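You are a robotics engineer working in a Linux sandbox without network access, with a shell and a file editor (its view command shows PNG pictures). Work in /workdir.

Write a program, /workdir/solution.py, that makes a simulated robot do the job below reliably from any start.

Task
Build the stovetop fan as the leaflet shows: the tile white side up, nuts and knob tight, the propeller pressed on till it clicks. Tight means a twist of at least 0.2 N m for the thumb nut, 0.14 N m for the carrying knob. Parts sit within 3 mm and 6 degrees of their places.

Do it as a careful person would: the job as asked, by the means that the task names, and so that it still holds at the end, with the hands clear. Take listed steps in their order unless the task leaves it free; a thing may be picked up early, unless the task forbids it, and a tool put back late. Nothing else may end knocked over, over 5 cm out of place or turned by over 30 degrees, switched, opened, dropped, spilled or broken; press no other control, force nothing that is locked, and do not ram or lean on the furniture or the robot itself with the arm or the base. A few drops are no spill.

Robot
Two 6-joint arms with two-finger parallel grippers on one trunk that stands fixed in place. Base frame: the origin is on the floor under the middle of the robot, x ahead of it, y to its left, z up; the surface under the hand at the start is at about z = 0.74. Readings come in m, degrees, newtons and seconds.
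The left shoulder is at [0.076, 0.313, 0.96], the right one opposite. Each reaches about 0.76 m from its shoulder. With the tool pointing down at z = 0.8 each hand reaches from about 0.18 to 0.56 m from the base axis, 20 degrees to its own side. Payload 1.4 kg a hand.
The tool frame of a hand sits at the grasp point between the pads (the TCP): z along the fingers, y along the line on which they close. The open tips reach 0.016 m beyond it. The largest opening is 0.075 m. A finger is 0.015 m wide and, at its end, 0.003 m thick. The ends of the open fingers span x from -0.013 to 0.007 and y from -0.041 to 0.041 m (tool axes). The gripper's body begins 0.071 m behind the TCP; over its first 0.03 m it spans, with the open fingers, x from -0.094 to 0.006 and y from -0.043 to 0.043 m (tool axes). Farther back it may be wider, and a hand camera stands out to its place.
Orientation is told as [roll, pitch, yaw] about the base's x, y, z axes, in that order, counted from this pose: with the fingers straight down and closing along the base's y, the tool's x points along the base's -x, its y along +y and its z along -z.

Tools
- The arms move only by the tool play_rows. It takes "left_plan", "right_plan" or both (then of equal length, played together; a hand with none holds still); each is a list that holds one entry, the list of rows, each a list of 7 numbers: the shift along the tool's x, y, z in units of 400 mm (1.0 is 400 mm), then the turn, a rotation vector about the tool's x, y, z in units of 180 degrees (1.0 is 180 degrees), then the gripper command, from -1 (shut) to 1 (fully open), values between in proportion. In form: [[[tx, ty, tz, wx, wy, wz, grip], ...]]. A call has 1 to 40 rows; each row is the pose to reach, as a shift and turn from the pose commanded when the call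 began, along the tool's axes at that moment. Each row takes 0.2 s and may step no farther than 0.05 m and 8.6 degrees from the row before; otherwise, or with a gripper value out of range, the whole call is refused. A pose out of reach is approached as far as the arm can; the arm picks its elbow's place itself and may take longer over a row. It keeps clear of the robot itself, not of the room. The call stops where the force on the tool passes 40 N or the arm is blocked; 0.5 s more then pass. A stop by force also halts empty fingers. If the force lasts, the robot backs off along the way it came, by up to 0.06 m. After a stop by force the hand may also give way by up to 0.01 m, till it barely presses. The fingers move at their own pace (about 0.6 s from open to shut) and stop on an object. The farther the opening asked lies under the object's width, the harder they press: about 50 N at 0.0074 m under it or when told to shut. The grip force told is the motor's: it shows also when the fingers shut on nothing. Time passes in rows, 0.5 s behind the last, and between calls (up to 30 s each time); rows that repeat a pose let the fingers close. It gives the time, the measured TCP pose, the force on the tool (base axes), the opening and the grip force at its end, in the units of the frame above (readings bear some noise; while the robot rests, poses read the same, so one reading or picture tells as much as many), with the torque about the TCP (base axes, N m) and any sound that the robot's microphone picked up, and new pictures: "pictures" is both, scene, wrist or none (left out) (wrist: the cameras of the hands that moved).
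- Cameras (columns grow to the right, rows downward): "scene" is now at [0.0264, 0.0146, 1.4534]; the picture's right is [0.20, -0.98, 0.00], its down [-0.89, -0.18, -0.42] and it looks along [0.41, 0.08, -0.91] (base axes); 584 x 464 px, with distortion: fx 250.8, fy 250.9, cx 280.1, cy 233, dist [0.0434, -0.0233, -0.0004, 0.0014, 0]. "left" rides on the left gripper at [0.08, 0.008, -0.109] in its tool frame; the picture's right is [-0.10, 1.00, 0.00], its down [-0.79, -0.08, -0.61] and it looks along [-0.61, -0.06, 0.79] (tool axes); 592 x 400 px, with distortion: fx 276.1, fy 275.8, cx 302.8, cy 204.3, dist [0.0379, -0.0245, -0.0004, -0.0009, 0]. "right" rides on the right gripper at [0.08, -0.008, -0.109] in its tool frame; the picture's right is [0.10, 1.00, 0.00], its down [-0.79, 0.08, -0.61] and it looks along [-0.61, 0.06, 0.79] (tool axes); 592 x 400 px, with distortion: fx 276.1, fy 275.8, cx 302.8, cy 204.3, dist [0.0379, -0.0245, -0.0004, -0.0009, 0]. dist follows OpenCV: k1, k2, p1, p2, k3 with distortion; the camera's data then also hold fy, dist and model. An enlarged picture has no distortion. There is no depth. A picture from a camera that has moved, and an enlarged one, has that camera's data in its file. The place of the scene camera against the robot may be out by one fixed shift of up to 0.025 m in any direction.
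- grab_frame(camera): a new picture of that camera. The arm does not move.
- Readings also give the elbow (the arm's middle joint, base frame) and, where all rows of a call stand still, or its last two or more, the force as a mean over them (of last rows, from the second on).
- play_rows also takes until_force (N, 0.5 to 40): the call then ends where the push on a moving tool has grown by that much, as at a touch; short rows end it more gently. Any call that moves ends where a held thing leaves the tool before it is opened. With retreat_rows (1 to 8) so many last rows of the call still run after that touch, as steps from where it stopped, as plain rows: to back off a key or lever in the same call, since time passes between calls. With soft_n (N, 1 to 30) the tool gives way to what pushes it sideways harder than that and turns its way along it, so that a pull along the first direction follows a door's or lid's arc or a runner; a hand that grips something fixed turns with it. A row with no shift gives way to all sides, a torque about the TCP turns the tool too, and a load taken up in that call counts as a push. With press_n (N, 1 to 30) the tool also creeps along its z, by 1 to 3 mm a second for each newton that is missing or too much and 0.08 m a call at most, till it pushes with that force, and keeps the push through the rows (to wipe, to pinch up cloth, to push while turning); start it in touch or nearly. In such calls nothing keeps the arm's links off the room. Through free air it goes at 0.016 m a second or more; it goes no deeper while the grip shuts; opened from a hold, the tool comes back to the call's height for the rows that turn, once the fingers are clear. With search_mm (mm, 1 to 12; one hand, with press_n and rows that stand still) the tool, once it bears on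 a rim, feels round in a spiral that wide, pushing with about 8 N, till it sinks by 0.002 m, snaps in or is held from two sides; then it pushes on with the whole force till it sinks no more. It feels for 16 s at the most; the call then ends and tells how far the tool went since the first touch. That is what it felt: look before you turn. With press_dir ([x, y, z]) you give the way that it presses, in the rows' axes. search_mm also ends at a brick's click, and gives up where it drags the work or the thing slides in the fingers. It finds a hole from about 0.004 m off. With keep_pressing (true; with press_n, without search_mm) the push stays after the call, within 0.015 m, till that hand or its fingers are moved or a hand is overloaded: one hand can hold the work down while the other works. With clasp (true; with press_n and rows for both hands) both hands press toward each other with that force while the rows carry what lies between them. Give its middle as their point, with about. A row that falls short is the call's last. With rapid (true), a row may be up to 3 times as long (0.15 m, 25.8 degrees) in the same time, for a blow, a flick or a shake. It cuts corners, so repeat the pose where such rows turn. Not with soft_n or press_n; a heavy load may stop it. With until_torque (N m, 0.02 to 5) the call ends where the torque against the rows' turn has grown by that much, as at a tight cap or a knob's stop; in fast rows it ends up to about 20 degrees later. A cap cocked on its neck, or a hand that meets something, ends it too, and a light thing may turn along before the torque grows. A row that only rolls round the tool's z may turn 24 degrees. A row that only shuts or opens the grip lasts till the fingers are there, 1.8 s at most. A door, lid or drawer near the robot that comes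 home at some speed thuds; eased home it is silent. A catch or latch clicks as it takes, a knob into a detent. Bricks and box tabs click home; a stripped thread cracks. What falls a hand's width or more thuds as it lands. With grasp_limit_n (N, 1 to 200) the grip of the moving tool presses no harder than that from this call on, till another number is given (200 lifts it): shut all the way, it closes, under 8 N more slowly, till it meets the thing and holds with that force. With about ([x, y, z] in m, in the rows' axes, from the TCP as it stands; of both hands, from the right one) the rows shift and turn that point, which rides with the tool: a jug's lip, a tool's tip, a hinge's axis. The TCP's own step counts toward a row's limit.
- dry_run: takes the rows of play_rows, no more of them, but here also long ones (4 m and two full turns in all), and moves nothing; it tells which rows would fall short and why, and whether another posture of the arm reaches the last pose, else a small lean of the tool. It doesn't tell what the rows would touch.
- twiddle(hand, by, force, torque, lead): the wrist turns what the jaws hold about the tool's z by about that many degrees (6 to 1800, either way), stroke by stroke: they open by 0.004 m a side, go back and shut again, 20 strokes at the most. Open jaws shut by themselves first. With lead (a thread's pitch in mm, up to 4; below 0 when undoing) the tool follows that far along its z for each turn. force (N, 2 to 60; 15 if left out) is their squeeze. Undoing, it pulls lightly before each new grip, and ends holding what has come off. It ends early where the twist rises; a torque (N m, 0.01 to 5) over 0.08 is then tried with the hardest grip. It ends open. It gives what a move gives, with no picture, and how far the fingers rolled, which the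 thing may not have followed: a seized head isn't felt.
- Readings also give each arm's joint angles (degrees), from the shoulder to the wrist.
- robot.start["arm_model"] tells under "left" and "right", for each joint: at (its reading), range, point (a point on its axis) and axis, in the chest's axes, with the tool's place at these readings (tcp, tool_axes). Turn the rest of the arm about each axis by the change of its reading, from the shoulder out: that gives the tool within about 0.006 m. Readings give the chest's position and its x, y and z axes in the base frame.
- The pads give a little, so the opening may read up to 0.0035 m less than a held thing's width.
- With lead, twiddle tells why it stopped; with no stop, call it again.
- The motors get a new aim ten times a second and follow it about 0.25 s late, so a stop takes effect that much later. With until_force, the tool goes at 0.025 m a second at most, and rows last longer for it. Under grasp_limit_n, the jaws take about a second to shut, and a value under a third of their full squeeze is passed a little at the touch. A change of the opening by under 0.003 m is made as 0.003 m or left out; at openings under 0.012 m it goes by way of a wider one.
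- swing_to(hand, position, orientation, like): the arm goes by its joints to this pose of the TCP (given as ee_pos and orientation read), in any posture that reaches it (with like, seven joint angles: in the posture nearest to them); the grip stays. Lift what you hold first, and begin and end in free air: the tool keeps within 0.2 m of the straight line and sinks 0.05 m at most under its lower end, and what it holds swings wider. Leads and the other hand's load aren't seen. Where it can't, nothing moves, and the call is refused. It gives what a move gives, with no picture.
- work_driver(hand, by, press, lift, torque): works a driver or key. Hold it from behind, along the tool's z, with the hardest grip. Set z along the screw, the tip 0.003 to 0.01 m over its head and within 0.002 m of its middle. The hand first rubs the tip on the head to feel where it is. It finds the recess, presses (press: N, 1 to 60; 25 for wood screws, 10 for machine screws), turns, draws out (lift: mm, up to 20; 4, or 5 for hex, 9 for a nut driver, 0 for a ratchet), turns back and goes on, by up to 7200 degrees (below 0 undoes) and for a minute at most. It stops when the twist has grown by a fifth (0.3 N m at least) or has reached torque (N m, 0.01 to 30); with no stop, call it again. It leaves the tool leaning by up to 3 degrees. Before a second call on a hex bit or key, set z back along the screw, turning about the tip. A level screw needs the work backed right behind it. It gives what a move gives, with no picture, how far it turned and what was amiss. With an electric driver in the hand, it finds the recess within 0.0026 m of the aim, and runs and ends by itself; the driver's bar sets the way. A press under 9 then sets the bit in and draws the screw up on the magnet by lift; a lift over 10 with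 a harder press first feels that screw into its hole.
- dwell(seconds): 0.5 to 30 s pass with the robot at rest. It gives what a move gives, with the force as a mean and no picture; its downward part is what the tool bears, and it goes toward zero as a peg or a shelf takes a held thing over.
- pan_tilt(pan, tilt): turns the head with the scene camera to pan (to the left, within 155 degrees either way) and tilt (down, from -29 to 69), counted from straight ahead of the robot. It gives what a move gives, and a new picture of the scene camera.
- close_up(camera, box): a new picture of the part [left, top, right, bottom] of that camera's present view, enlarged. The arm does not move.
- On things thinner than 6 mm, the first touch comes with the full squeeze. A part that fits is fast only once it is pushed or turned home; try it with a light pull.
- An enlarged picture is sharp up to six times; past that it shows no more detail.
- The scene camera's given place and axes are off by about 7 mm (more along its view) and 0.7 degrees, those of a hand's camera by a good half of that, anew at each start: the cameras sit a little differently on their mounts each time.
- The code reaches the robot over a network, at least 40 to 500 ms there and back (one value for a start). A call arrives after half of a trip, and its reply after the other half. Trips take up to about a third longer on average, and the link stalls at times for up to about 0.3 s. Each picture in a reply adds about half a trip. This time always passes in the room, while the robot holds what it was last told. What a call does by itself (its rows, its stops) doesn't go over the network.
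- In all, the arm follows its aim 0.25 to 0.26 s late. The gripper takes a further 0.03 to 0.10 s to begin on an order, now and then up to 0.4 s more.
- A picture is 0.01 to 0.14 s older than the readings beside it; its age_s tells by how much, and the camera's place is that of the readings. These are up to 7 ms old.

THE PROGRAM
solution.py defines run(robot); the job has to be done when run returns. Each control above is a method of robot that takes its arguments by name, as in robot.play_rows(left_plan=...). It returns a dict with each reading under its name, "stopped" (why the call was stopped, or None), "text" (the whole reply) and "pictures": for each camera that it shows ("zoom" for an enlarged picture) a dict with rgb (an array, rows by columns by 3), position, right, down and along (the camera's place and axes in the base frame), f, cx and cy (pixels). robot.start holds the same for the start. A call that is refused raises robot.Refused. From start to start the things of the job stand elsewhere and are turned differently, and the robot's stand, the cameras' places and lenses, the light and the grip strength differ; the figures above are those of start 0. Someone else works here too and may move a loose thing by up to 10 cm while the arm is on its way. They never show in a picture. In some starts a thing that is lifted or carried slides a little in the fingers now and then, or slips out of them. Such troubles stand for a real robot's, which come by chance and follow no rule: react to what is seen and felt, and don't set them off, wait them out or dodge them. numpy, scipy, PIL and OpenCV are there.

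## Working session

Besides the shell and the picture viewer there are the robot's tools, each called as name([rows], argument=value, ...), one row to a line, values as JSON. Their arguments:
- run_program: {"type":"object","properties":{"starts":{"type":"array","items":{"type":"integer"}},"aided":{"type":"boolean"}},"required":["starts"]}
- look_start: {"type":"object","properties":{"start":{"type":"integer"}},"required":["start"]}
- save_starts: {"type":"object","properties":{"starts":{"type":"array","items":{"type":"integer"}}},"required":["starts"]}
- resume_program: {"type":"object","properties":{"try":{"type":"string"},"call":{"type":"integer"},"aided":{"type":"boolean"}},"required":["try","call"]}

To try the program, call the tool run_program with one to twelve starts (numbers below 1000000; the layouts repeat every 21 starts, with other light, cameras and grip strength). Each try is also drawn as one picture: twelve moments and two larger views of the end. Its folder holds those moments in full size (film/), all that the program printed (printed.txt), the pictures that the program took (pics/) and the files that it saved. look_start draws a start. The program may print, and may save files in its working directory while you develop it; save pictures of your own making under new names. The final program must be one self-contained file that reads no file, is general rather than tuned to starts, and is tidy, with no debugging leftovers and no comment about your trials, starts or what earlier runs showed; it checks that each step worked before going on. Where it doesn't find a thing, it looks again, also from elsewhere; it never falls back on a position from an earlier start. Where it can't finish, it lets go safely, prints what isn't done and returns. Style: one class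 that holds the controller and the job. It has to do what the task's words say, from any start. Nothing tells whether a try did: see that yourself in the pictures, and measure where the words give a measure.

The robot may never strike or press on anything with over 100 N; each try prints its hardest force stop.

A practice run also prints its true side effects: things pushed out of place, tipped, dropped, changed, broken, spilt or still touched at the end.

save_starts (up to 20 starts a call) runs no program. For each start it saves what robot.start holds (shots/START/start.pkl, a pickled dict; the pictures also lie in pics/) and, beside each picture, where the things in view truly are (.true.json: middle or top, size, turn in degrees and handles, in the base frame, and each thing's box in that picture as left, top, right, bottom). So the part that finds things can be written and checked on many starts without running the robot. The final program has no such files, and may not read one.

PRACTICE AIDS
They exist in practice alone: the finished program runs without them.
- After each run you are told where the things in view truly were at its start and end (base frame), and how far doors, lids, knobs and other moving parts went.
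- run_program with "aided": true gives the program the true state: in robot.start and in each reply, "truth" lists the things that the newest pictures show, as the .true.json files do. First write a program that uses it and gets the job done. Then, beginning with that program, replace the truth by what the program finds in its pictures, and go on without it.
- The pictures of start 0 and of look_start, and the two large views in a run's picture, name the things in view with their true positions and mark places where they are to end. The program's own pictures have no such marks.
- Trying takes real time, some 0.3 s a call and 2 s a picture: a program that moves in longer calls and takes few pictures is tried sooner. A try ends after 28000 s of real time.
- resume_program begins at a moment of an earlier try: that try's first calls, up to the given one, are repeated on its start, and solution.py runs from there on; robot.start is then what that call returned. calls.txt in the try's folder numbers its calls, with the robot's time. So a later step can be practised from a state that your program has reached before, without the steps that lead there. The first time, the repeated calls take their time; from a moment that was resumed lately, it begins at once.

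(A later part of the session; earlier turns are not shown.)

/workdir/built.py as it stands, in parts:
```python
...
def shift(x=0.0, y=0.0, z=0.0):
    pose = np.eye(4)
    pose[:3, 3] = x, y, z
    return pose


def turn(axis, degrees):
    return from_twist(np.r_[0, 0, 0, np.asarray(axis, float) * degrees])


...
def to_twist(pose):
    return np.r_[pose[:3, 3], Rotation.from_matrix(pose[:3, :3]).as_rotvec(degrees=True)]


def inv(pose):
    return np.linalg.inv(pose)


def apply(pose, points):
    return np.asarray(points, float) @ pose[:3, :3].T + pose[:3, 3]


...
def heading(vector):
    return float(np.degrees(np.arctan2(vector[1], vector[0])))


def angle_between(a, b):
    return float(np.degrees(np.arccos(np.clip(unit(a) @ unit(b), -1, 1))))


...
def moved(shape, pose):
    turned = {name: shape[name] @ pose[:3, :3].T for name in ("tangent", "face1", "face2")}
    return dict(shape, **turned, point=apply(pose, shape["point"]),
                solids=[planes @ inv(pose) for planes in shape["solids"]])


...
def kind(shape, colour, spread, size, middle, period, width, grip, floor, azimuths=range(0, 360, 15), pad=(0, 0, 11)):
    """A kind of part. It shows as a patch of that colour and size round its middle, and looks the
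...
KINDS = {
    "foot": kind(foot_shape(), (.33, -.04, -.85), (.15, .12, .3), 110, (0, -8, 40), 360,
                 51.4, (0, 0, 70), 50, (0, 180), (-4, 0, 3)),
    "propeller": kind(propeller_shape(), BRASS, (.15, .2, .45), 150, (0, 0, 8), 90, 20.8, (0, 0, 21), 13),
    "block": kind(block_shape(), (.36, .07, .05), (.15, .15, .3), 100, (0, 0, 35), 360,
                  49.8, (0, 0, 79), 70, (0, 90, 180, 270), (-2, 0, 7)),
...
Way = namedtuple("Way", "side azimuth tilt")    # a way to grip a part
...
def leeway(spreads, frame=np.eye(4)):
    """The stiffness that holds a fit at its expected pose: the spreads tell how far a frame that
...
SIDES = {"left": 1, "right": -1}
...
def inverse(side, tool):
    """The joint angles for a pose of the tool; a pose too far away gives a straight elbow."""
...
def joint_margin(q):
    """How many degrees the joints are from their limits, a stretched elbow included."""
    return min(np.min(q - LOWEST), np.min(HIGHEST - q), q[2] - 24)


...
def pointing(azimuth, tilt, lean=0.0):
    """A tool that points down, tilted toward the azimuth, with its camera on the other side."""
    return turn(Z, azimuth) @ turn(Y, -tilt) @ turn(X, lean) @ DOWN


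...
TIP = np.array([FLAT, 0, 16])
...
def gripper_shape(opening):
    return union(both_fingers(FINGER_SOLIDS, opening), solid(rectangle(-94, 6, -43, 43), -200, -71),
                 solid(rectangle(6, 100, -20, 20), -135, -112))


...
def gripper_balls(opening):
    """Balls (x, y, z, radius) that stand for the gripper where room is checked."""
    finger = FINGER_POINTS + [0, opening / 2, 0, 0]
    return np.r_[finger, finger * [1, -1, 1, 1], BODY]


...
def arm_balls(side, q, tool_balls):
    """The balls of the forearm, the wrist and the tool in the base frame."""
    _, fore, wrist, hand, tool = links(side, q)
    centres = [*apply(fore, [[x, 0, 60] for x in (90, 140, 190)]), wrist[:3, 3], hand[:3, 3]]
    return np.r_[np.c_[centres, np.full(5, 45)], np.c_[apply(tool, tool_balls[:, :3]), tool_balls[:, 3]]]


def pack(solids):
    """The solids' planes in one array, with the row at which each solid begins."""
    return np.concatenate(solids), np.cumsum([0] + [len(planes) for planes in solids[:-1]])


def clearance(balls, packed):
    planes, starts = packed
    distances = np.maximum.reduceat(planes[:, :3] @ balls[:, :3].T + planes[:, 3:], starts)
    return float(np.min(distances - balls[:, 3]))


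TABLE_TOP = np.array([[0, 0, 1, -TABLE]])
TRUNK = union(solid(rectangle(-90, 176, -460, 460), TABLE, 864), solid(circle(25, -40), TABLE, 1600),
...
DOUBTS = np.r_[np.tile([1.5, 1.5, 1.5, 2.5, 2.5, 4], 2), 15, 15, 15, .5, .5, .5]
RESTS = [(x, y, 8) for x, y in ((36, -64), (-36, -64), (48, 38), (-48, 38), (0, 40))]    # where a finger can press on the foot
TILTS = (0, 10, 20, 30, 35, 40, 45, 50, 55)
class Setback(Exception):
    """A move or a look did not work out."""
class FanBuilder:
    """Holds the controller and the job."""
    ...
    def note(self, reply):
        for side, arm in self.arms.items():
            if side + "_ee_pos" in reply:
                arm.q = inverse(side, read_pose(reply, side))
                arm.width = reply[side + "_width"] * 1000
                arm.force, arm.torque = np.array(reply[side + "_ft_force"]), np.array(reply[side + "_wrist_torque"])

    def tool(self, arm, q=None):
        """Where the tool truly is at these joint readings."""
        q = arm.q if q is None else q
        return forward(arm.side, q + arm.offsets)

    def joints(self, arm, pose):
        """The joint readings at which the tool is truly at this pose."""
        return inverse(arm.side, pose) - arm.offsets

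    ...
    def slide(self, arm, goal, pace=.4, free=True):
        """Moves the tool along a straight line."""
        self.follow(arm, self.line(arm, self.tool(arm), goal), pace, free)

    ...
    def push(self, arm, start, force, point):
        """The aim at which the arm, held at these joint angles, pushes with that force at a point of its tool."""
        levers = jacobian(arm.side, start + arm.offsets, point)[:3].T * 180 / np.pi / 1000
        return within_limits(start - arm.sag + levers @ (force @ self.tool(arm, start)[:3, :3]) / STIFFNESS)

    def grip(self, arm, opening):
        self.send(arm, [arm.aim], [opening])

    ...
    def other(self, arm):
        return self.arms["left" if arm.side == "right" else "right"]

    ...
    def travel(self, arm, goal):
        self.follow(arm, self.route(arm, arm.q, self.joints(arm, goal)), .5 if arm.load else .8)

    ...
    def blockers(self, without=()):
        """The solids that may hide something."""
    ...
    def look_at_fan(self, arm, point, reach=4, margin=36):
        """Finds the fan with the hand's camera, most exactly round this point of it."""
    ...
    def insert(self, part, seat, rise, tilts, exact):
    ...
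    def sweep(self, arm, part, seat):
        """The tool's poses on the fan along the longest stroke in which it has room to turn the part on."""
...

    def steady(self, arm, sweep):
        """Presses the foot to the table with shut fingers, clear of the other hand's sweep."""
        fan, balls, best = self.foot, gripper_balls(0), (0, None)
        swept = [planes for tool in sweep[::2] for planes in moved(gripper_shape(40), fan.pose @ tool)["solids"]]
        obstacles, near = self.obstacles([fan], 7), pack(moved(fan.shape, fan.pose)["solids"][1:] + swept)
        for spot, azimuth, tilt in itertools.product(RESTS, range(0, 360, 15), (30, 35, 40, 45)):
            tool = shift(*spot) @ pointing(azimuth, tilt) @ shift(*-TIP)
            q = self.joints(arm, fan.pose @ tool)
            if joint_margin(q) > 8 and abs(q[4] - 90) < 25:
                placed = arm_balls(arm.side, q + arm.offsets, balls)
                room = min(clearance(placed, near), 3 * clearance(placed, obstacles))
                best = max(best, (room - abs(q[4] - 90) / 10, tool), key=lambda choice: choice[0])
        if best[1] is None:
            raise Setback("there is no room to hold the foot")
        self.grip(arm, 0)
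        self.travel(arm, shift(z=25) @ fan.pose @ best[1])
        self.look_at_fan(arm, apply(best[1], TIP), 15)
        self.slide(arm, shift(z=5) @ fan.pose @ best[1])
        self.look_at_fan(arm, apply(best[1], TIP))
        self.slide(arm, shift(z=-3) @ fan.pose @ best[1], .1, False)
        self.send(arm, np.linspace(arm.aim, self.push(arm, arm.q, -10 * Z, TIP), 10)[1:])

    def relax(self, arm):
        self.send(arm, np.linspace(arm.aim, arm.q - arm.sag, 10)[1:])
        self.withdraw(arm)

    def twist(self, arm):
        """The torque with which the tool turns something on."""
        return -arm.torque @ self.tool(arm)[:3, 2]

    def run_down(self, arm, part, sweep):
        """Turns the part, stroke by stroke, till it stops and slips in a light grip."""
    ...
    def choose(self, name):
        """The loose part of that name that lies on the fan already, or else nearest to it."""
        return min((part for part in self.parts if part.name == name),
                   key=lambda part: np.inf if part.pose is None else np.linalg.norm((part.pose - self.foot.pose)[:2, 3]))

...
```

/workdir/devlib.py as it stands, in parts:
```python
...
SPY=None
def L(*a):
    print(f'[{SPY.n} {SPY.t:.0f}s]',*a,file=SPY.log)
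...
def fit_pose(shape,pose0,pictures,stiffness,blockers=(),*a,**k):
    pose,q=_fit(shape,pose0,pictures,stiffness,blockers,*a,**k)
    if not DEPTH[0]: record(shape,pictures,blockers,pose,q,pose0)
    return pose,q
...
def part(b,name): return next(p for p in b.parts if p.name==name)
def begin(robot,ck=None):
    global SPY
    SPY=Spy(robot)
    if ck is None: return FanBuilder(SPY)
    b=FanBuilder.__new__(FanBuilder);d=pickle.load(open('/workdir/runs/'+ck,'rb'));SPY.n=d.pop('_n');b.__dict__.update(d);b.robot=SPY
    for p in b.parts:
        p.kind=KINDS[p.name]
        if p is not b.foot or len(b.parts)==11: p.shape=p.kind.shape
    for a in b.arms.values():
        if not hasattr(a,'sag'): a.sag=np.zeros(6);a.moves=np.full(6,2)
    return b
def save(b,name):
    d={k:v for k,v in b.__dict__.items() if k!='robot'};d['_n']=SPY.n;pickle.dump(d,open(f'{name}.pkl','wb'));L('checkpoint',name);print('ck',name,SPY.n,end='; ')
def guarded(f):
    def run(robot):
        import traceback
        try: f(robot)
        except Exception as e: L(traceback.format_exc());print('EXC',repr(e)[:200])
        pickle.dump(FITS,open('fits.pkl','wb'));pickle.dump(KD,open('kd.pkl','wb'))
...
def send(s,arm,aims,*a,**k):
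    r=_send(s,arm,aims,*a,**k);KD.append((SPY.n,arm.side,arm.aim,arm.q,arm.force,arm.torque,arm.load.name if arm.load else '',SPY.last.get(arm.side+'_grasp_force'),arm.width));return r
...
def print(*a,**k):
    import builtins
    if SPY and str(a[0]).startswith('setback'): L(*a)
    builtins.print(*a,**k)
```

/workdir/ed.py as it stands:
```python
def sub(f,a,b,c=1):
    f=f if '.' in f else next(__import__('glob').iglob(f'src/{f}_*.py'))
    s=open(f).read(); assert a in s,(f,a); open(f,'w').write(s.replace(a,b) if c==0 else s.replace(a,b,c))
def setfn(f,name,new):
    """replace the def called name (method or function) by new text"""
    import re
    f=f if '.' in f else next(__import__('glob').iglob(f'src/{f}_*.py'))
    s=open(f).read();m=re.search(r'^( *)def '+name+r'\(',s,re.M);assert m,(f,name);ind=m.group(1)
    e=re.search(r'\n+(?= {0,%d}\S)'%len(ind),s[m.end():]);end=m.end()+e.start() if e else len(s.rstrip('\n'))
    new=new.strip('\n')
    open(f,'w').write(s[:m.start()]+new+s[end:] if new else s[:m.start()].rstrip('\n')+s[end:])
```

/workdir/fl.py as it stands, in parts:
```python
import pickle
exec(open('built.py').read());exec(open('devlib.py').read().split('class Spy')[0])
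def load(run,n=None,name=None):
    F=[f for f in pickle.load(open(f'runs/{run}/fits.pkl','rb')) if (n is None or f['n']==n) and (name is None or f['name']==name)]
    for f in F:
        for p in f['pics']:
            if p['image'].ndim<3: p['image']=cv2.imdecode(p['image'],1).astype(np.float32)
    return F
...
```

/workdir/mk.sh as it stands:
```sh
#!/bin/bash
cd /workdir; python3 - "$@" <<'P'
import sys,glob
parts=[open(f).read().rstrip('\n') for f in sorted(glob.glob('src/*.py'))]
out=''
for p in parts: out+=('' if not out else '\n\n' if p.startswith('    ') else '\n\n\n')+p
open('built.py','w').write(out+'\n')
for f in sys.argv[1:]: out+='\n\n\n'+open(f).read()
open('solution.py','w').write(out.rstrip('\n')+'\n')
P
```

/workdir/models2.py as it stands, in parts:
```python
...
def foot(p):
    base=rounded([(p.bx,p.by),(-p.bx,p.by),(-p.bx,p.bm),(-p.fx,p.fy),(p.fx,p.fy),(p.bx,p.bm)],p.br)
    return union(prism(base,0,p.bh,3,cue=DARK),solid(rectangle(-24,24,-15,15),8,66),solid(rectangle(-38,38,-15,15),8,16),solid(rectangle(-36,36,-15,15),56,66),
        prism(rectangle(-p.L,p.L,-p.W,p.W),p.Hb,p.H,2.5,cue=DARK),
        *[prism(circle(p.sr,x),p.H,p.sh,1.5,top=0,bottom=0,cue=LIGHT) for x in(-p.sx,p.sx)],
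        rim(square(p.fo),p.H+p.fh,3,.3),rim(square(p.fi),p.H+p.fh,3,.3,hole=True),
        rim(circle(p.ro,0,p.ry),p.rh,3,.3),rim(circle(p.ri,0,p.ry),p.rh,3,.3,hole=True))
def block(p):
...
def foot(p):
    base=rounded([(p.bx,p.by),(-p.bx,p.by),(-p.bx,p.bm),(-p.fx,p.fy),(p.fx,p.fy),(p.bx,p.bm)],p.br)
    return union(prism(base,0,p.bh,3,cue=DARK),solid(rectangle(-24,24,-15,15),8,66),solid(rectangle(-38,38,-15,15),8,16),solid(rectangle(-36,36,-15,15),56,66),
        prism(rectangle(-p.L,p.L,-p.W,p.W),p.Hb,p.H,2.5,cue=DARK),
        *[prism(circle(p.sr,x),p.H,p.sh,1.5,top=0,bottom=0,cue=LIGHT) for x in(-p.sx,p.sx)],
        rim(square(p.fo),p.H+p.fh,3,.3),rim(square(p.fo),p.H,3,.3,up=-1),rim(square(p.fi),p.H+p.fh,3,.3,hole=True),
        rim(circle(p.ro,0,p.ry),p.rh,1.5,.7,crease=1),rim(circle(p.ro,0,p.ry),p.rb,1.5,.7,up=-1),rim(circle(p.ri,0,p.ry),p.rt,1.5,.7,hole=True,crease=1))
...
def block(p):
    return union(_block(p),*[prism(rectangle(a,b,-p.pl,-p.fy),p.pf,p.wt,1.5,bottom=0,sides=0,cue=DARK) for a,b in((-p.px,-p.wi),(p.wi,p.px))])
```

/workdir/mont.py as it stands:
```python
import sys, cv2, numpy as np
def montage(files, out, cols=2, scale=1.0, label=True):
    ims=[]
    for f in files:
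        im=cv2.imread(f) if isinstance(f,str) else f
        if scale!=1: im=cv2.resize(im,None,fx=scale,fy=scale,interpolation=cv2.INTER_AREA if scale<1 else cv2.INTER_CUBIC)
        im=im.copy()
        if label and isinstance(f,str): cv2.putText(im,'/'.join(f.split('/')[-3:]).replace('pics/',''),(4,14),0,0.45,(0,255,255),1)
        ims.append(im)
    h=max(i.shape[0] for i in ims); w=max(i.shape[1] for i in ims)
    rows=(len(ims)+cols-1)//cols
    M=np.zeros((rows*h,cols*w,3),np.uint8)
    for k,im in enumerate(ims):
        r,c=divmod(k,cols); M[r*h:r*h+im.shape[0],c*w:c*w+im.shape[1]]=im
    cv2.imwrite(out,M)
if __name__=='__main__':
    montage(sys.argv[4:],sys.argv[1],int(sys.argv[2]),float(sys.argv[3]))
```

resume_program(try="035_start1", call=440)

```text
start 1: the program ran to its end; ended at 726 s after 42 calls; force stops 0; side effects: none; picture: runs/036_start1/film.png
truly, at the start (base frame, m): fan foot middle [0.314, -0.025, 0.791], turned -60.0 degrees; round thermometer middle [0.57, -0.135, 0.747], turned -151.0 degrees; thermo tile middle [0.479, 0.093, 0.745], turned -38.0 degrees; finned block middle [0.587, 0.217, 0.79], turned -105.0 degrees; fan motor middle [0.453, -0.207, 0.755], turned -101.0 degrees; insulating spacer middle [0.545, 0.029, 0.745], turned 3.0 degrees; insulating spacer middle [0.477, 0.157, 0.745], turned 69.0 degrees; thumb nut middle [0.508, -0.279, 0.747], turned -176.0 degrees; thumb nut middle [0.381, -0.318, 0.747], turned 40.0 degrees; carrying knob middle [0.672, -0.027, 0.754], turned -23.0 degrees; propeller middle [0.539, -0.455, 0.755], turned 47.0 degrees
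truly, at the end (base frame, m): fan foot middle [0.31, 0.058, 0.791], turned -14.0 degrees; round thermometer middle [0.301, 0.02, 0.755], turned -109.0 degrees; thermo tile middle [0.315, 0.077, 0.819], turned -13.0 degrees; finned block middle [0.314, 0.073, 0.874], turned -14.0 degrees; fan motor middle [0.453, -0.207, 0.755], turned -101.0 degrees; insulating spacer middle [0.257, 0.09, 0.819], turned -28.0 degrees; insulating spacer middle [0.374, 0.062, 0.819], turned 43.0 degrees; thumb nut middle [0.508, -0.279, 0.747], turned -176.0 degrees; thumb nut middle [0.257, 0.091, 0.844], turned 166.0 degrees; carrying knob middle [0.672, -0.027, 0.754], turned -23.0 degrees; propeller middle [0.539, -0.455, 0.755], turned 47.0 degrees
EXC PicklingError("Can't pickle <class '<run_path>.Way'>: import of module '<run_path>' failed")
```

```bash
cd /workdir && ./lg 036 200 | head -30; cd runs/036_start1/fits; python3 /workdir/mont.py /workdir/tmp/m.png 3 0.8 $(ls | tail -15 | head -12)
```

```text
[440 0s] sweep right 11 -80.0 -130.0 0.00011459665254114654
[440 0s] there is no room to turn the nut
[440 0s] PICK nut ('right', 0, 0) [ 366.32 -327.39]
[457 696s] WATCH nut [-0.45 -2.44 29.56] tilt [0.5 0.5] yaw 139.8 w 26.2 q 0.72
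[460 700s] WATCH nut [ 1.25 -0.55 10.85] tilt [-0.4  0.2] yaw 139.8 w 26.2 q 0.74
[463 703s] WATCH nut [-0.89  2.2   5.9 ] tilt [1.3 0. ] yaw 144.4 w 26.2 q 0.76
[466 705s] WATCH nut [-0.55  1.72  6.25] tilt [1.2 0. ] yaw 143.9 w 26.2 q 0.74
[469 708s] WATCH nut [0.44 1.66 6.02] tilt [ 0.9 -0. ] yaw 144.1 w 26.2 q 0.75
[472 711s] WATCH nut [ 0.19 -0.61 -5.42] tilt [1.8 0.3] yaw 143.7 w 26.2 q 0.69
[474 711s] WATCH nut [ 0.05 -0.53  0.97] tilt [ 2.6 -0.4] yaw 143.8 w 26.2 q 0.69
[482 725s] MEASURE nut [-0.41  0.68  0.4   2.12 -0.31  0.29]
[482 725s] Traceback (most recent call last):
_pickle.PicklingError: Can't pickle <class '<run_path>.Way'>: import of module '<run_path>' failed
```

View /workdir/tmp/m.png

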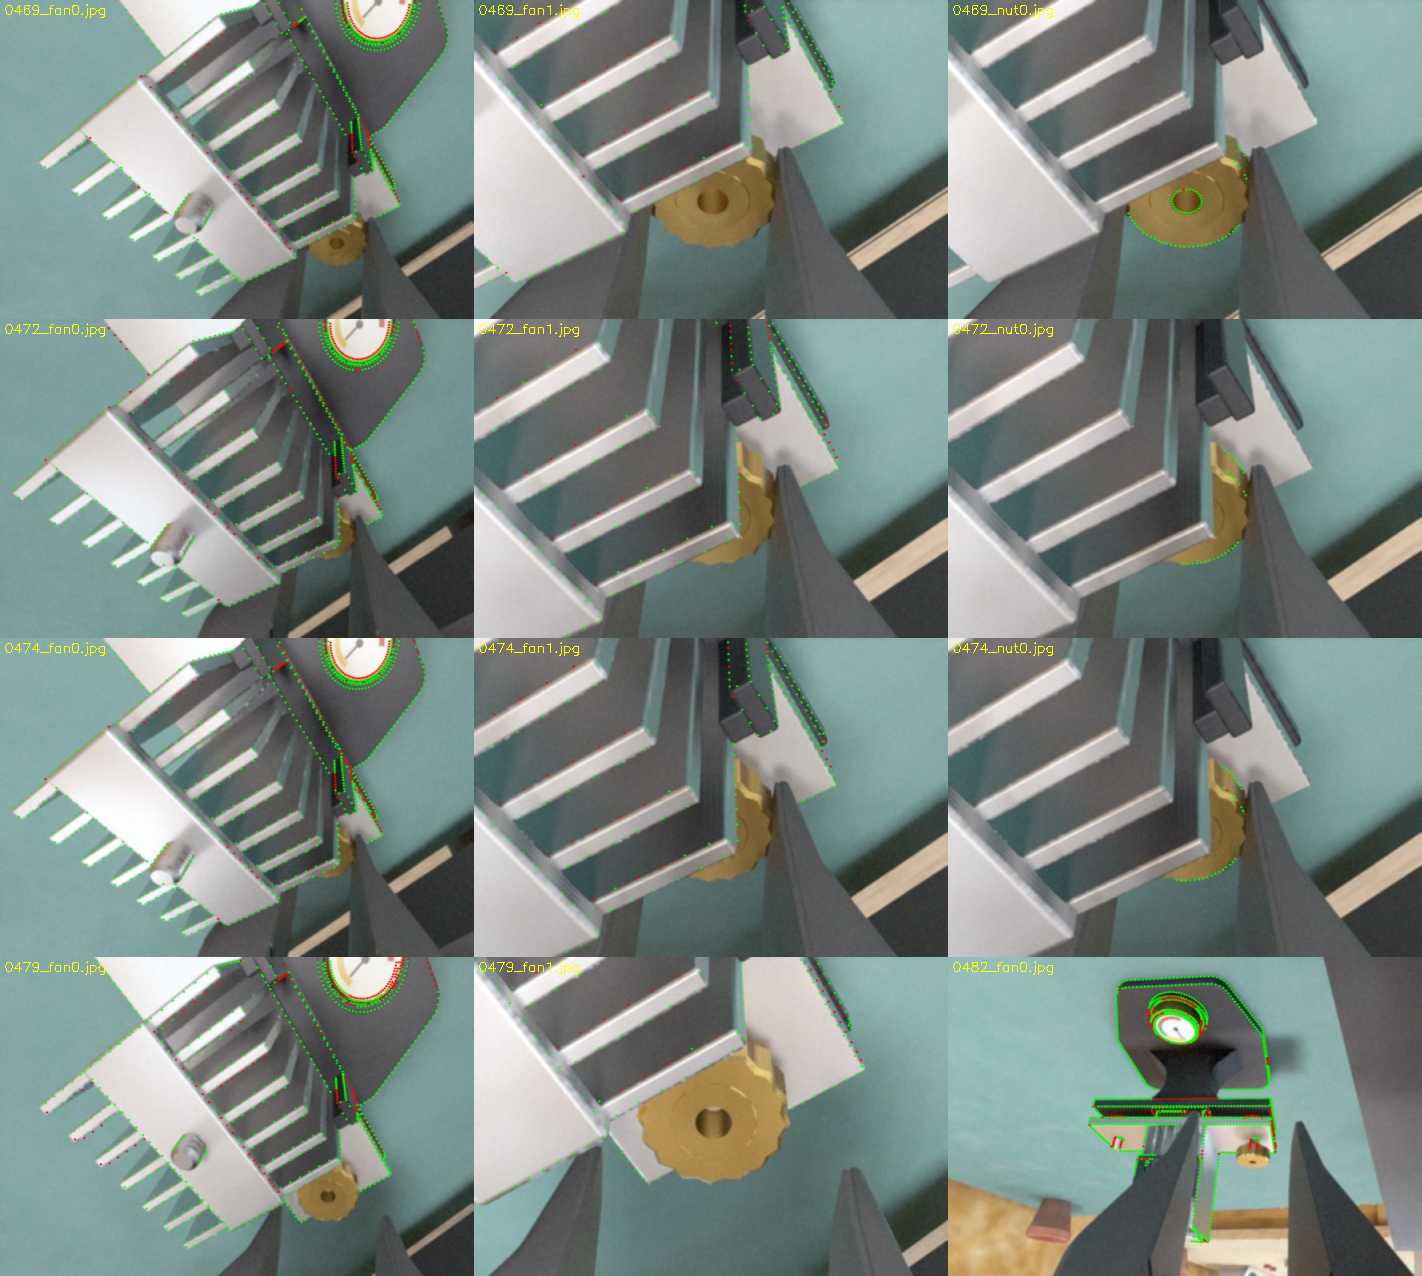

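```bash
cd /workdir && cat > t.py <<'E'
from ed import *
sub('devlib.py',"d['_n']=SPY.n;pickle.dump(d,open(f'{name}.pkl','wb'));","d['_n']=SPY.n\n    W=[(p,p.way) for p in b.parts if hasattr(p,'way')]\n    for p,w in W: p.way=tuple(w)\n    pickle.dump(d,open(f'{name}.pkl','wb'))\n    for p,w in W: p.way=w\n    ")
sub('devlib.py',"        p.kind=KINDS[p.name]\n","        p.kind=KINDS[p.name]\n        if hasattr(p,'way'): p.way=Way(*p.way)\n")
E
python3 t.py && cat > dev_b.py <<'E'
def height(b,a,n,seat):
    fan=b.foot
    pic=b.look_at_fan(a,apply(seat,n.kind.middle))
    pose,q=fit_pose(n.shape,fan.pose@seat@shift(z=n.h),[pic],leeway([.1,.1,3,.1,.1,.1]),b.blockers([n]),2)
    n.h=(inv(fan.pose@seat)@pose)[2,3];n.pose=pose;L(f'HEIGHT {n.h:.2f} q {q:.2f} fan',fan.pose[:3,3],round(heading(fan.pose[:3,0]),1))
@guarded
def run(robot):
    b=begin(robot,'035_start1/block.pkl');b.note(robot.start)
    f=b.front;r=b.rear
    seat=shift(60*SIDES[f.side],0,90.6)
    n=b.choose('nut')
    a=b.insert(n,seat@shift(z=6),6.4,(0,10),.35);n.h=6
    save(b,'nut1')
    sw=b.sweep(f,n,seat@shift(z=2))
    keep=b.foot.pose
    b.steady(r,sw);L('steady',r.force,r.aim-r.q);b.foot.pose=keep
    b.slide(f,b.foot.pose@shift(z=20)@sw[-1]);height(b,f,n,seat)
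    save(b,'held')
    b.slide(f,b.foot.pose@sw[-1],.4,False);b.look_at_fan(f,seat[:3,3]);L('hand',to_twist(inv(b.foot.pose@sw[-1])@b.tool(f)))
    hi=0
    for k in b.run_down(f,n,sw):
        L('stroke',k,f'T {b.twist(f):.2f} w {f.width:.1f} g',SPY.last['right_grasp_force'],'F',f.force,'lag',f.aim-f.q,'holder',r.force)
        hi+=b.twist(f)>.19
        if k%8==7 or hi>=3:
            b.grip(f,n.kind.width+8);b.slide(f,b.foot.pose@shift(z=20)@sw[-1]);height(b,f,n,seat)
            b.slide(f,b.foot.pose@sw[-1],.4,False);b.look_at_fan(f,seat[:3,3]);L('hand',to_twist(inv(b.foot.pose@sw[-1])@b.tool(f)))
            if hi>=3 and n.h<1.5: break
            hi=0
    save(b,'down')
E
./mk.sh devlib.py dev_b.py
```

```text
(no output)
```

resume_program(try="035_start1", call=440)

```text
start 1: the program ran to its end; ended at 737 s after 55 calls; force stops 0; side effects: none; picture: runs/037_start1/film.png
truly, at the start (base frame, m): fan foot middle [0.314, -0.025, 0.791], turned -60.0 degrees; round thermometer middle [0.57, -0.135, 0.747], turned -151.0 degrees; thermo tile middle [0.479, 0.093, 0.745], turned -38.0 degrees; finned block middle [0.587, 0.217, 0.79], turned -105.0 degrees; fan motor middle [0.453, -0.207, 0.755], turned -101.0 degrees; insulating spacer middle [0.545, 0.029, 0.745], turned 3.0 degrees; insulating spacer middle [0.477, 0.157, 0.745], turned 69.0 degrees; thumb nut middle [0.508, -0.279, 0.747], turned -176.0 degrees; thumb nut middle [0.381, -0.318, 0.747], turned 40.0 degrees; carrying knob middle [0.672, -0.027, 0.754], turned -23.0 degrees; propeller middle [0.539, -0.455, 0.755], turned 47.0 degrees
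truly, at the end (base frame, m): fan foot middle [0.31, 0.059, 0.791], turned -14.0 degrees; round thermometer middle [0.301, 0.021, 0.755], turned -111.0 degrees; finned block middle [0.313, 0.073, 0.874], turned -15.0 degrees; fan motor middle [0.453, -0.207, 0.755], turned -101.0 degrees; thumb nut middle [0.508, -0.279, 0.747], turned -176.0 degrees; thumb nut middle [0.256, 0.091, 0.844], turned 164.0 degrees; carrying knob middle [0.672, -0.027, 0.754], turned -23.0 degrees; propeller middle [0.539, -0.455, 0.755], turned 47.0 degrees
ck nut1 495; EXC Setback('there is no room to hold the foot')
```

```bash
cd /workdir && ./lg 037 200 | head -20; cat > off.py <<'E'
import pickle
exec(open('built.py').read())
np.set_printoptions(precision=1,suppress=True,linewidth=200)
def state(ck):
    b=FanBuilder.__new__(FanBuilder);d=pickle.load(open('/workdir/runs/'+ck,'rb'));d.pop('_n');b.__dict__.update(d)
    for p in b.parts:
        p.kind=KINDS[p.name]
        if p is not b.foot: p.shape=p.kind.shape
    return b
E
cat > t2.py <<'E'
exec(open('off.py').read())
b=state('037_start1/nut1.pkl');f,r=b.front,b.rear;n=b.choose('nut');fan=b.foot
seat=shift(-60,0,92.6)
sw=b.sweep(f,n,seat);print(len(sw))
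arm=r;balls=gripper_balls(0)
swept = [planes for tool in sw[::2] for planes in moved(gripper_shape(40), fan.pose @ tool)["solids"]]
obstacles, near = b.obstacles([fan], 7), pack(moved(fan.shape, fan.pose)["solids"][1:]);sp=pack(swept)
R=[]
for spot, azimuth, tilt in itertools.product(RESTS, range(0, 360, 15), (30, 35, 40, 45,50,55)):
    tool = shift(*spot) @ pointing(azimuth, tilt) @ shift(*-TIP)
    q = b.joints(arm, fan.pose @ tool)
    if joint_margin(q) > 0:
        placed = arm_balls(arm.side, q + arm.offsets, balls)
        R.append((round(clearance(placed,near),1),round(clearance(placed,obstacles),1),round(clearance(placed,sp),1),round(joint_margin(q)),spot,azimuth,tilt,q))
R.sort(key=lambda r:-min(r[0],3*r[1],r[2]))
for x in R[:25]: print(*x)
E
python3 t2.py
```

```text
[440 0s] PICK nut ('right', 0, 0) [ 366.32 -327.39]
[459 697s] WATCH nut [ 1.05 -3.03 32.17] tilt [0.3 0.9] yaw 139.6 w 26.2 q 0.74
[462 701s] WATCH nut [0.33 0.1  8.06] tilt [-0.3  0.2] yaw 139.6 w 26.2 q 0.77
[465 704s] WATCH nut [-1.    1.46  3.87] tilt [0.9 0.2] yaw 142.3 w 26.2 q 0.78
[468 707s] WATCH nut [-0.58  1.21  4.19] tilt [0.7 0.1] yaw 142.3 w 26.2 q 0.78
[471 710s] WATCH nut [-0.42  1.18  4.28] tilt [0.5 0.2] yaw 142.3 w 26.2 q 0.79
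[474 713s] WATCH nut [-0.51  1.43  4.09] tilt [0.6 0.2] yaw 142.4 w 26.2 q 0.79
[477 715s] WATCH nut [0.14 0.99 4.89] tilt [0.3 0.1] yaw 142.2 w 26.2 q 0.79
[480 719s] WATCH nut [ 0.41 -0.77 -5.16] tilt [1.4 0.3] yaw 142.0 w 26.2 q 0.70
[482 719s] WATCH nut [ 0.47 -0.86  1.34] tilt [1.4 0.3] yaw 142.0 w 26.2 q 0.71
[485 723s] WATCH nut [ 0.51 -0.81  1.35] tilt [ 1.  -0.3] yaw 142.2 w 26.2 q 0.71
[488 726s] WATCH nut [ 0.69 -1.12  1.88] tilt [-0.9  0.4] yaw 142.2 w 26.2 q 0.72
[491 729s] WATCH nut [ 0.84 -1.1   1.95] tilt [-1.   0.5] yaw 142.1 w 26.2 q 0.72
[495 737s] checkpoint nut1
[495 737s] Traceback (most recent call last):
<run_path>.Setback: there is no room to hold the foot

11
13.2 3.1 12.8 20 (0, 40, 8) 270 55 [ 14.8  31.5 127.4  19.8  37.3 -92. ]
11.3 2.4 29.7 21 (48, 38, 8) 270 55 [ 15.2  38.2 114.4  25.7  37.3 -91.5]
7.1 12.4 31.5 2 (48, 38, 8) 255 50 [  17.8   44.2  100.2   48.1   43.7 -110.1]
5.2 2.9 25.3 34 (48, 38, 8) 285 55 [ 16.   31.2 130.1  -3.7  40.3 -65.9]
7.2 3.6 4.1 28 (0, 40, 8) 285 55 [ 15.7  25.1 142.1  -9.3  40.2 -66.2]
2.9 13.1 4.0 24 (0, 40, 8) 270 50 [ 17.4  29.2 128.1  18.5  42.3 -88.1]
2.2 12.4 20.4 40 (48, 38, 8) 285 50 [ 18.3  29.9 128.6   0.1  45.6 -65.1]
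2.2 3.1 9.0 28 (48, 38, 8) 300 55 [ 18.5  27.9 142.1 -28.9  49.  -43.6]
1.4 12.4 27.4 24 (48, 38, 8) 270 50 [ 17.4  36.2 115.   24.6  42.3 -88.2]
-0.2 12.4 23.1 27 (48, 38, 8) 270 45 [ 19.7  34.6 115.2  24.3  47.4 -85.3]
-2.4 12.4 26.1 6 (48, 38, 8) 255 45 [  19.9   41.6  102.4   44.5   48.1 -105.8]
-2.7 13.1 10.2 2 (0, 40, 8) 255 50 [  17.8   36.7  114.8   41.1   43.7 -110. ]
1.8 10.7 -2.9 1 (36, -64, 8) 60 45 [ 61.4  52.2  83.4  59.6 134.1 110.8]
-2.8 13.1 -3.1 29 (0, 40, 8) 285 50 [ 18.4  23.3 140.8  -5.7  45.6 -64.9]
1.5 3.8 -5.1 16 (0, 40, 8) 300 55 [ 18.7  22.8 153.7 -35.6  49.2 -43.4]
-6.2 12.4 19.8 10 (48, 38, 8) 255 40 [  22.2   39.4  104.2   41.6   52.6 -101.9]
11.2 3.8 -6.3 21 (-48, 38, 8) 270 55 [ 15.3  25.  139.9  13.2  37.3 -91.3]
-6.4 10.7 -5.5 5 (36, -64, 8) 60 40 [ 59.5  49.4  86.4  55.4 129.9 106.8]
-7.1 13.1 3.5 7 (0, 40, 8) 255 45 [  20.3   33.9  116.8   37.5   48.  -105.2]
-7.2 13.1 -3.4 27 (0, 40, 8) 270 45 [ 20.1  27.3 128.3  18.   47.5 -84.7]
-7.9 12.4 10.7 31 (48, 38, 8) 300 50 [ 20.6  26.3 139.2 -21.   53.6 -44.4]
0.7 9.1 -7.9 3 (-48, 38, 8) 255 50 [  18.8   29.5  128.2   33.8   43.5 -108.7]
13.4 4.2 -9.0 16 (-48, 38, 8) 285 55 [ 16.4  19.2 153.9 -16.   40.5 -65.2]
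-9.1 12.4 14.9 43 (48, 38, 8) 285 45 [ 20.6  29.  126.8   3.8  50.8 -64.2]
-8.6 12.5 -9.3 31 (0, 40, 8) 285 45 [ 21.2  22.  139.1  -2.   51.  -63.5]
```

```bash
cd /workdir && cat > t2.py <<'E'
exec(open('off.py').read())
import time
b=state('037_start1/nut1.pkl');f,r=b.front,b.rear;n=b.choose('nut');fan=b.foot;k=b.choose('knob')
RESTS=[(x, y, 8) for x, y in ((38, -62), (-38, -62), (50, -38),(-50,-38),(52, 42), (-52, 42), (24, 44), (-24, 44))]
for turner,part,seat in((f,n,shift(-60,0,92.6)),(r,n,shift(60,0,92.6)),(r,k,shift(0,0,178))):
  t=time.time()
  sw=b.sweep(turner,part,seat);print(part.name,len(sw),heading(sw[0][:3,1])-90,heading(sw[-1][:3,1])-90,angle_between(sw[0][:3,2],-Z))
  arm=b.other(turner);balls=gripper_balls(0)
  swept = [planes for tool in sw[::2] for planes in moved(gripper_shape(40), fan.pose @ tool)["solids"]]
  obstacles, near = b.obstacles([fan], 7), pack(moved(fan.shape, fan.pose)["solids"][1:]);sp=pack(swept)
  R=[]
  for spot, azimuth, tilt,roll in itertools.product(RESTS, range(0, 360, 15), (25,35,45,50,55),(0,-25,25)):
    tool = shift(*spot) @ pointing(azimuth, tilt) @turn(Z,roll)@ shift(*-TIP)
    q = b.joints(arm, fan.pose @ tool)
    if joint_margin(q) > 8:
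        placed = arm_balls(arm.side, q + arm.offsets, balls)
        R.append((round(clearance(placed,near),1),round(clearance(placed,obstacles),1),round(clearance(placed,sp),1),round(joint_margin(q)),spot,azimuth,tilt,roll,q))
  R.sort(key=lambda r:-min(r[0],2*r[1],r[2]/1.5,18)+r[6]/20)
  for x in R[:8]: print(*x)
  print(time.time()-t,len(R))
E
python3 t2.py
```

```text
nut 11 -170.0 -220.0 0.00011459665254114654
20.2 9.1 44.7 34 (52, 42, 8) 285 55 -25 [ 13.8  35.3 122.9   2.   39.6 -44.1]
21.7 9.5 30.6 33 (24, 44, 8) 285 55 -25 [ 13.3  31.7 130.1  -1.1  39.5 -44.9]
17.9 9.2 44.0 31 (24, 44, 8) 270 55 -25 [ 13.7  38.9 114.4  27.1  37.3 -69. ]
18.2 8.8 48.6 31 (52, 42, 8) 270 55 -25 [ 14.1  42.9 106.4  30.6  37.3 -68.3]
16.0 11.5 33.0 39 (52, 42, 8) 285 50 -25 [ 15.9  34.  121.6   5.2  44.8 -43.3]
16.0 8.3 48.6 22 (52, 42, 8) 255 55 -25 [ 15.6  52.3  88.6  56.9  39.7 -90.4]
22.0 9.1 23.7 34 (52, 42, 8) 300 55 -25 [ 15.   31.  136.2 -23.5  47.  -22.5]
15.4 12.0 26.3 39 (24, 44, 8) 285 50 -25 [ 15.7  30.2 129.    2.   44.8 -43.7]
3.1329262256622314 1309
nut 19 45.0 -45.000000000000014 0.00011459665254114654
8.3 9.2 18.2 27 (-38, -62, 8) 105 50 0 [ 48.7  27.6 142.8 -36.1  58.3 -22.4]
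6.9 11.0 18.0 31 (-38, -62, 8) 105 50 25 [ 45.3  29.8 139.2 -33.   56.1  -0.4]
6.8 9.9 19.5 24 (-38, -62, 8) 135 50 -25 [ 43.9  31.5 128.4   1.4  41.  -88.1]
6.4 9.0 14.4 36 (-38, -62, 8) 120 50 0 [ 45.4  29.4 134.4 -18.3  47.4 -41. ]
7.9 3.0 20.5 26 (-38, -62, 8) 90 45 0 [ 54.5  25.1 143.7 -36.   74.4  -7.6]
6.8 4.8 9.0 25 (-38, -62, 8) 135 45 -25 [ 46.3  30.  127.4   3.9  46.3 -86.6]
6.0 9.9 17.0 26 (38, -62, 8) 75 50 -25 [ 49.1  30.  144.  -47.5  80.4 -24.6]
5.7 10.0 9.5 37 (38, -62, 8) 105 45 -25 [ 40.7  29.6 132.5 -18.7  56.3 -57.6]
5.090323448181152 1388
knob 25 0.0 -120.00000000000003 10.00000000064994
7.9 3.0 -9.9 26 (-38, -62, 8) 90 45 0 [ 54.5  25.1 143.7 -36.   74.4  -7.6]
3.3 10.8 -10.0 32 (38, -62, 8) 75 45 0 [ 45.8  28.4 137.5 -34.   78.7  -2.9]
7.4 9.9 -10.5 39 (38, -62, 8) 90 45 25 [ 38.5  31.4 130.9 -24.8  63.8   4.4]
6.2 10.0 -10.7 32 (38, -62, 8) 90 45 -25 [ 44.8  28.4 137.8 -30.9  67.9 -40.2]
5.3 9.9 -10.7 33 (38, -62, 8) 120 50 -25 [ 35.5  33.7 125.5  -4.6  43.  -78.6]
-0.2 10.8 -11.1 32 (38, -62, 8) 60 45 0 [ 50.3  28.1 138.3 -35.4  92.5  11. ]
-5.5 -2.4 -11.9 31 (-50, -38, 8) 90 45 0 [ 58.3  27.2 139.3 -34.4  77.1  -4.8]
-1.4 10.0 -12.0 31 (38, -62, 8) 60 45 -25 [ 54.3  28.6 138.6 -36.   95.4 -11.1]
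5.321680068969727 1388
```

```bash
cd /workdir && cat > t.py <<'E'
from ed import *
sub('k','''RESTS = [(x, y, 8) for x, y in ((36, -64), (-36, -64), (48, 38), (-48, 38), (0, 40))]    # where a finger can press on the foot''',
'''RESTS = [(x * sign, y, 8) for x, y in ((42, -60), (50, 40), (24, 42)) for sign in (1, -1)]    # where to press on the foot''')
sub('f','''TABLE_TOP =''','''def gap(balls, others):
    return float(np.min(cdist(balls[:, :3], others[:, :3]) - balls[:, 3:] - others[:, 3]))


TABLE_TOP =''')
setfn('o','steady','''
    def steady(self, arm, sweep):
        """Presses the foot to the table with shut fingers, clear of the other hand's sweep."""
        fan, other, balls, best = self.foot, self.other(arm), gripper_balls(0), (0, None)
        swept = np.concatenate([arm_balls(other.side, inverse(other.side, fan.pose @ tool), gripper_balls(40))
                                for tool in [*sweep[::4], sweep[-1]]])
        obstacles, near = self.obstacles([fan]), pack(moved(fan.shape, fan.pose)["solids"][1:])
        for spot, azimuth, tilt, roll in itertools.product(RESTS, range(0, 360, 15), (45, 50, 55), (0, -25, 25)):
            tool = shift(*spot) @ pointing(azimuth, tilt) @ turn(Z, roll) @ shift(*-TIP)
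            q = self.joints(arm, fan.pose @ tool)
            if joint_margin(q) > 12:
                placed = arm_balls(arm.side, q + arm.offsets, balls)
                room = min(clearance(placed, near), 2 * clearance(placed, obstacles), 15) - abs(q[4] - 90) / 20
                if room > best[0] and gap(placed, swept) > 20:
                    best = room, tool
        if best[1] is None:
            raise Setback("there is no room to hold the foot")
        self.grip(arm, 0)
        self.travel(arm, fan.pose @ shift(z=15) @ best[1] @ shift(z=-15))
        self.look_at_fan(arm, apply(best[1], TIP), 15)
        self.slide(arm, shift(z=5) @ fan.pose @ best[1])
        self.look_at_fan(arm, apply(best[1], TIP))
        self.slide(arm, shift(z=-3) @ fan.pose @ best[1], .1, False)
        self.send(arm, np.linspace(arm.aim, self.push(arm, arm.q, -10 * Z, TIP), 10)[1:])
''')
E
python3 t.py && sed -i "s/b=begin(robot,'035_start1\/block.pkl')/b=begin(robot,'037_start1\/nut1.pkl')/; /a=b.insert/d; s/    save(b,'nut1')/    n.h=6/" dev_b.py && ./mk.sh devlib.py dev_b.py
```

```text
(no output)
```

resume_program(try="037_start1", call=495)

```text
start 1: the program ran to its end; ended at 1119 s after 101 calls; force stops 0; side effects: none; picture: runs/038_start1/film.png
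truly, at the start (base frame, m): fan foot middle [0.314, -0.025, 0.791], turned -60.0 degrees; round thermometer middle [0.57, -0.135, 0.747], turned -151.0 degrees; thermo tile middle [0.479, 0.093, 0.745], turned -38.0 degrees; finned block middle [0.587, 0.217, 0.79], turned -105.0 degrees; fan motor middle [0.453, -0.207, 0.755], turned -101.0 degrees; insulating spacer middle [0.545, 0.029, 0.745], turned 3.0 degrees; insulating spacer middle [0.477, 0.157, 0.745], turned 69.0 degrees; thumb nut middle [0.508, -0.279, 0.747], turned -176.0 degrees; thumb nut middle [0.381, -0.318, 0.747], turned 40.0 degrees; carrying knob middle [0.672, -0.027, 0.754], turned -23.0 degrees; propeller middle [0.539, -0.455, 0.755], turned 47.0 degrees
truly, at the end (base frame, m): fan foot middle [0.242, 0.032, 0.791], turned -86.0 degrees; round thermometer middle [0.203, 0.029, 0.755], turned 179.0 degrees; finned block middle [0.257, 0.034, 0.874], turned -85.0 degrees; thumb nut middle [0.508, -0.279, 0.747], turned -176.0 degrees; thumb nut middle [0.256, 0.093, 0.838], turned 85.0 degrees; carrying knob middle [0.672, -0.027, 0.754], turned -23.0 degrees; propeller middle [0.539, -0.455, 0.755], turned 47.0 degrees
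ck held 507; EXC Setback('the fan does not show')
```

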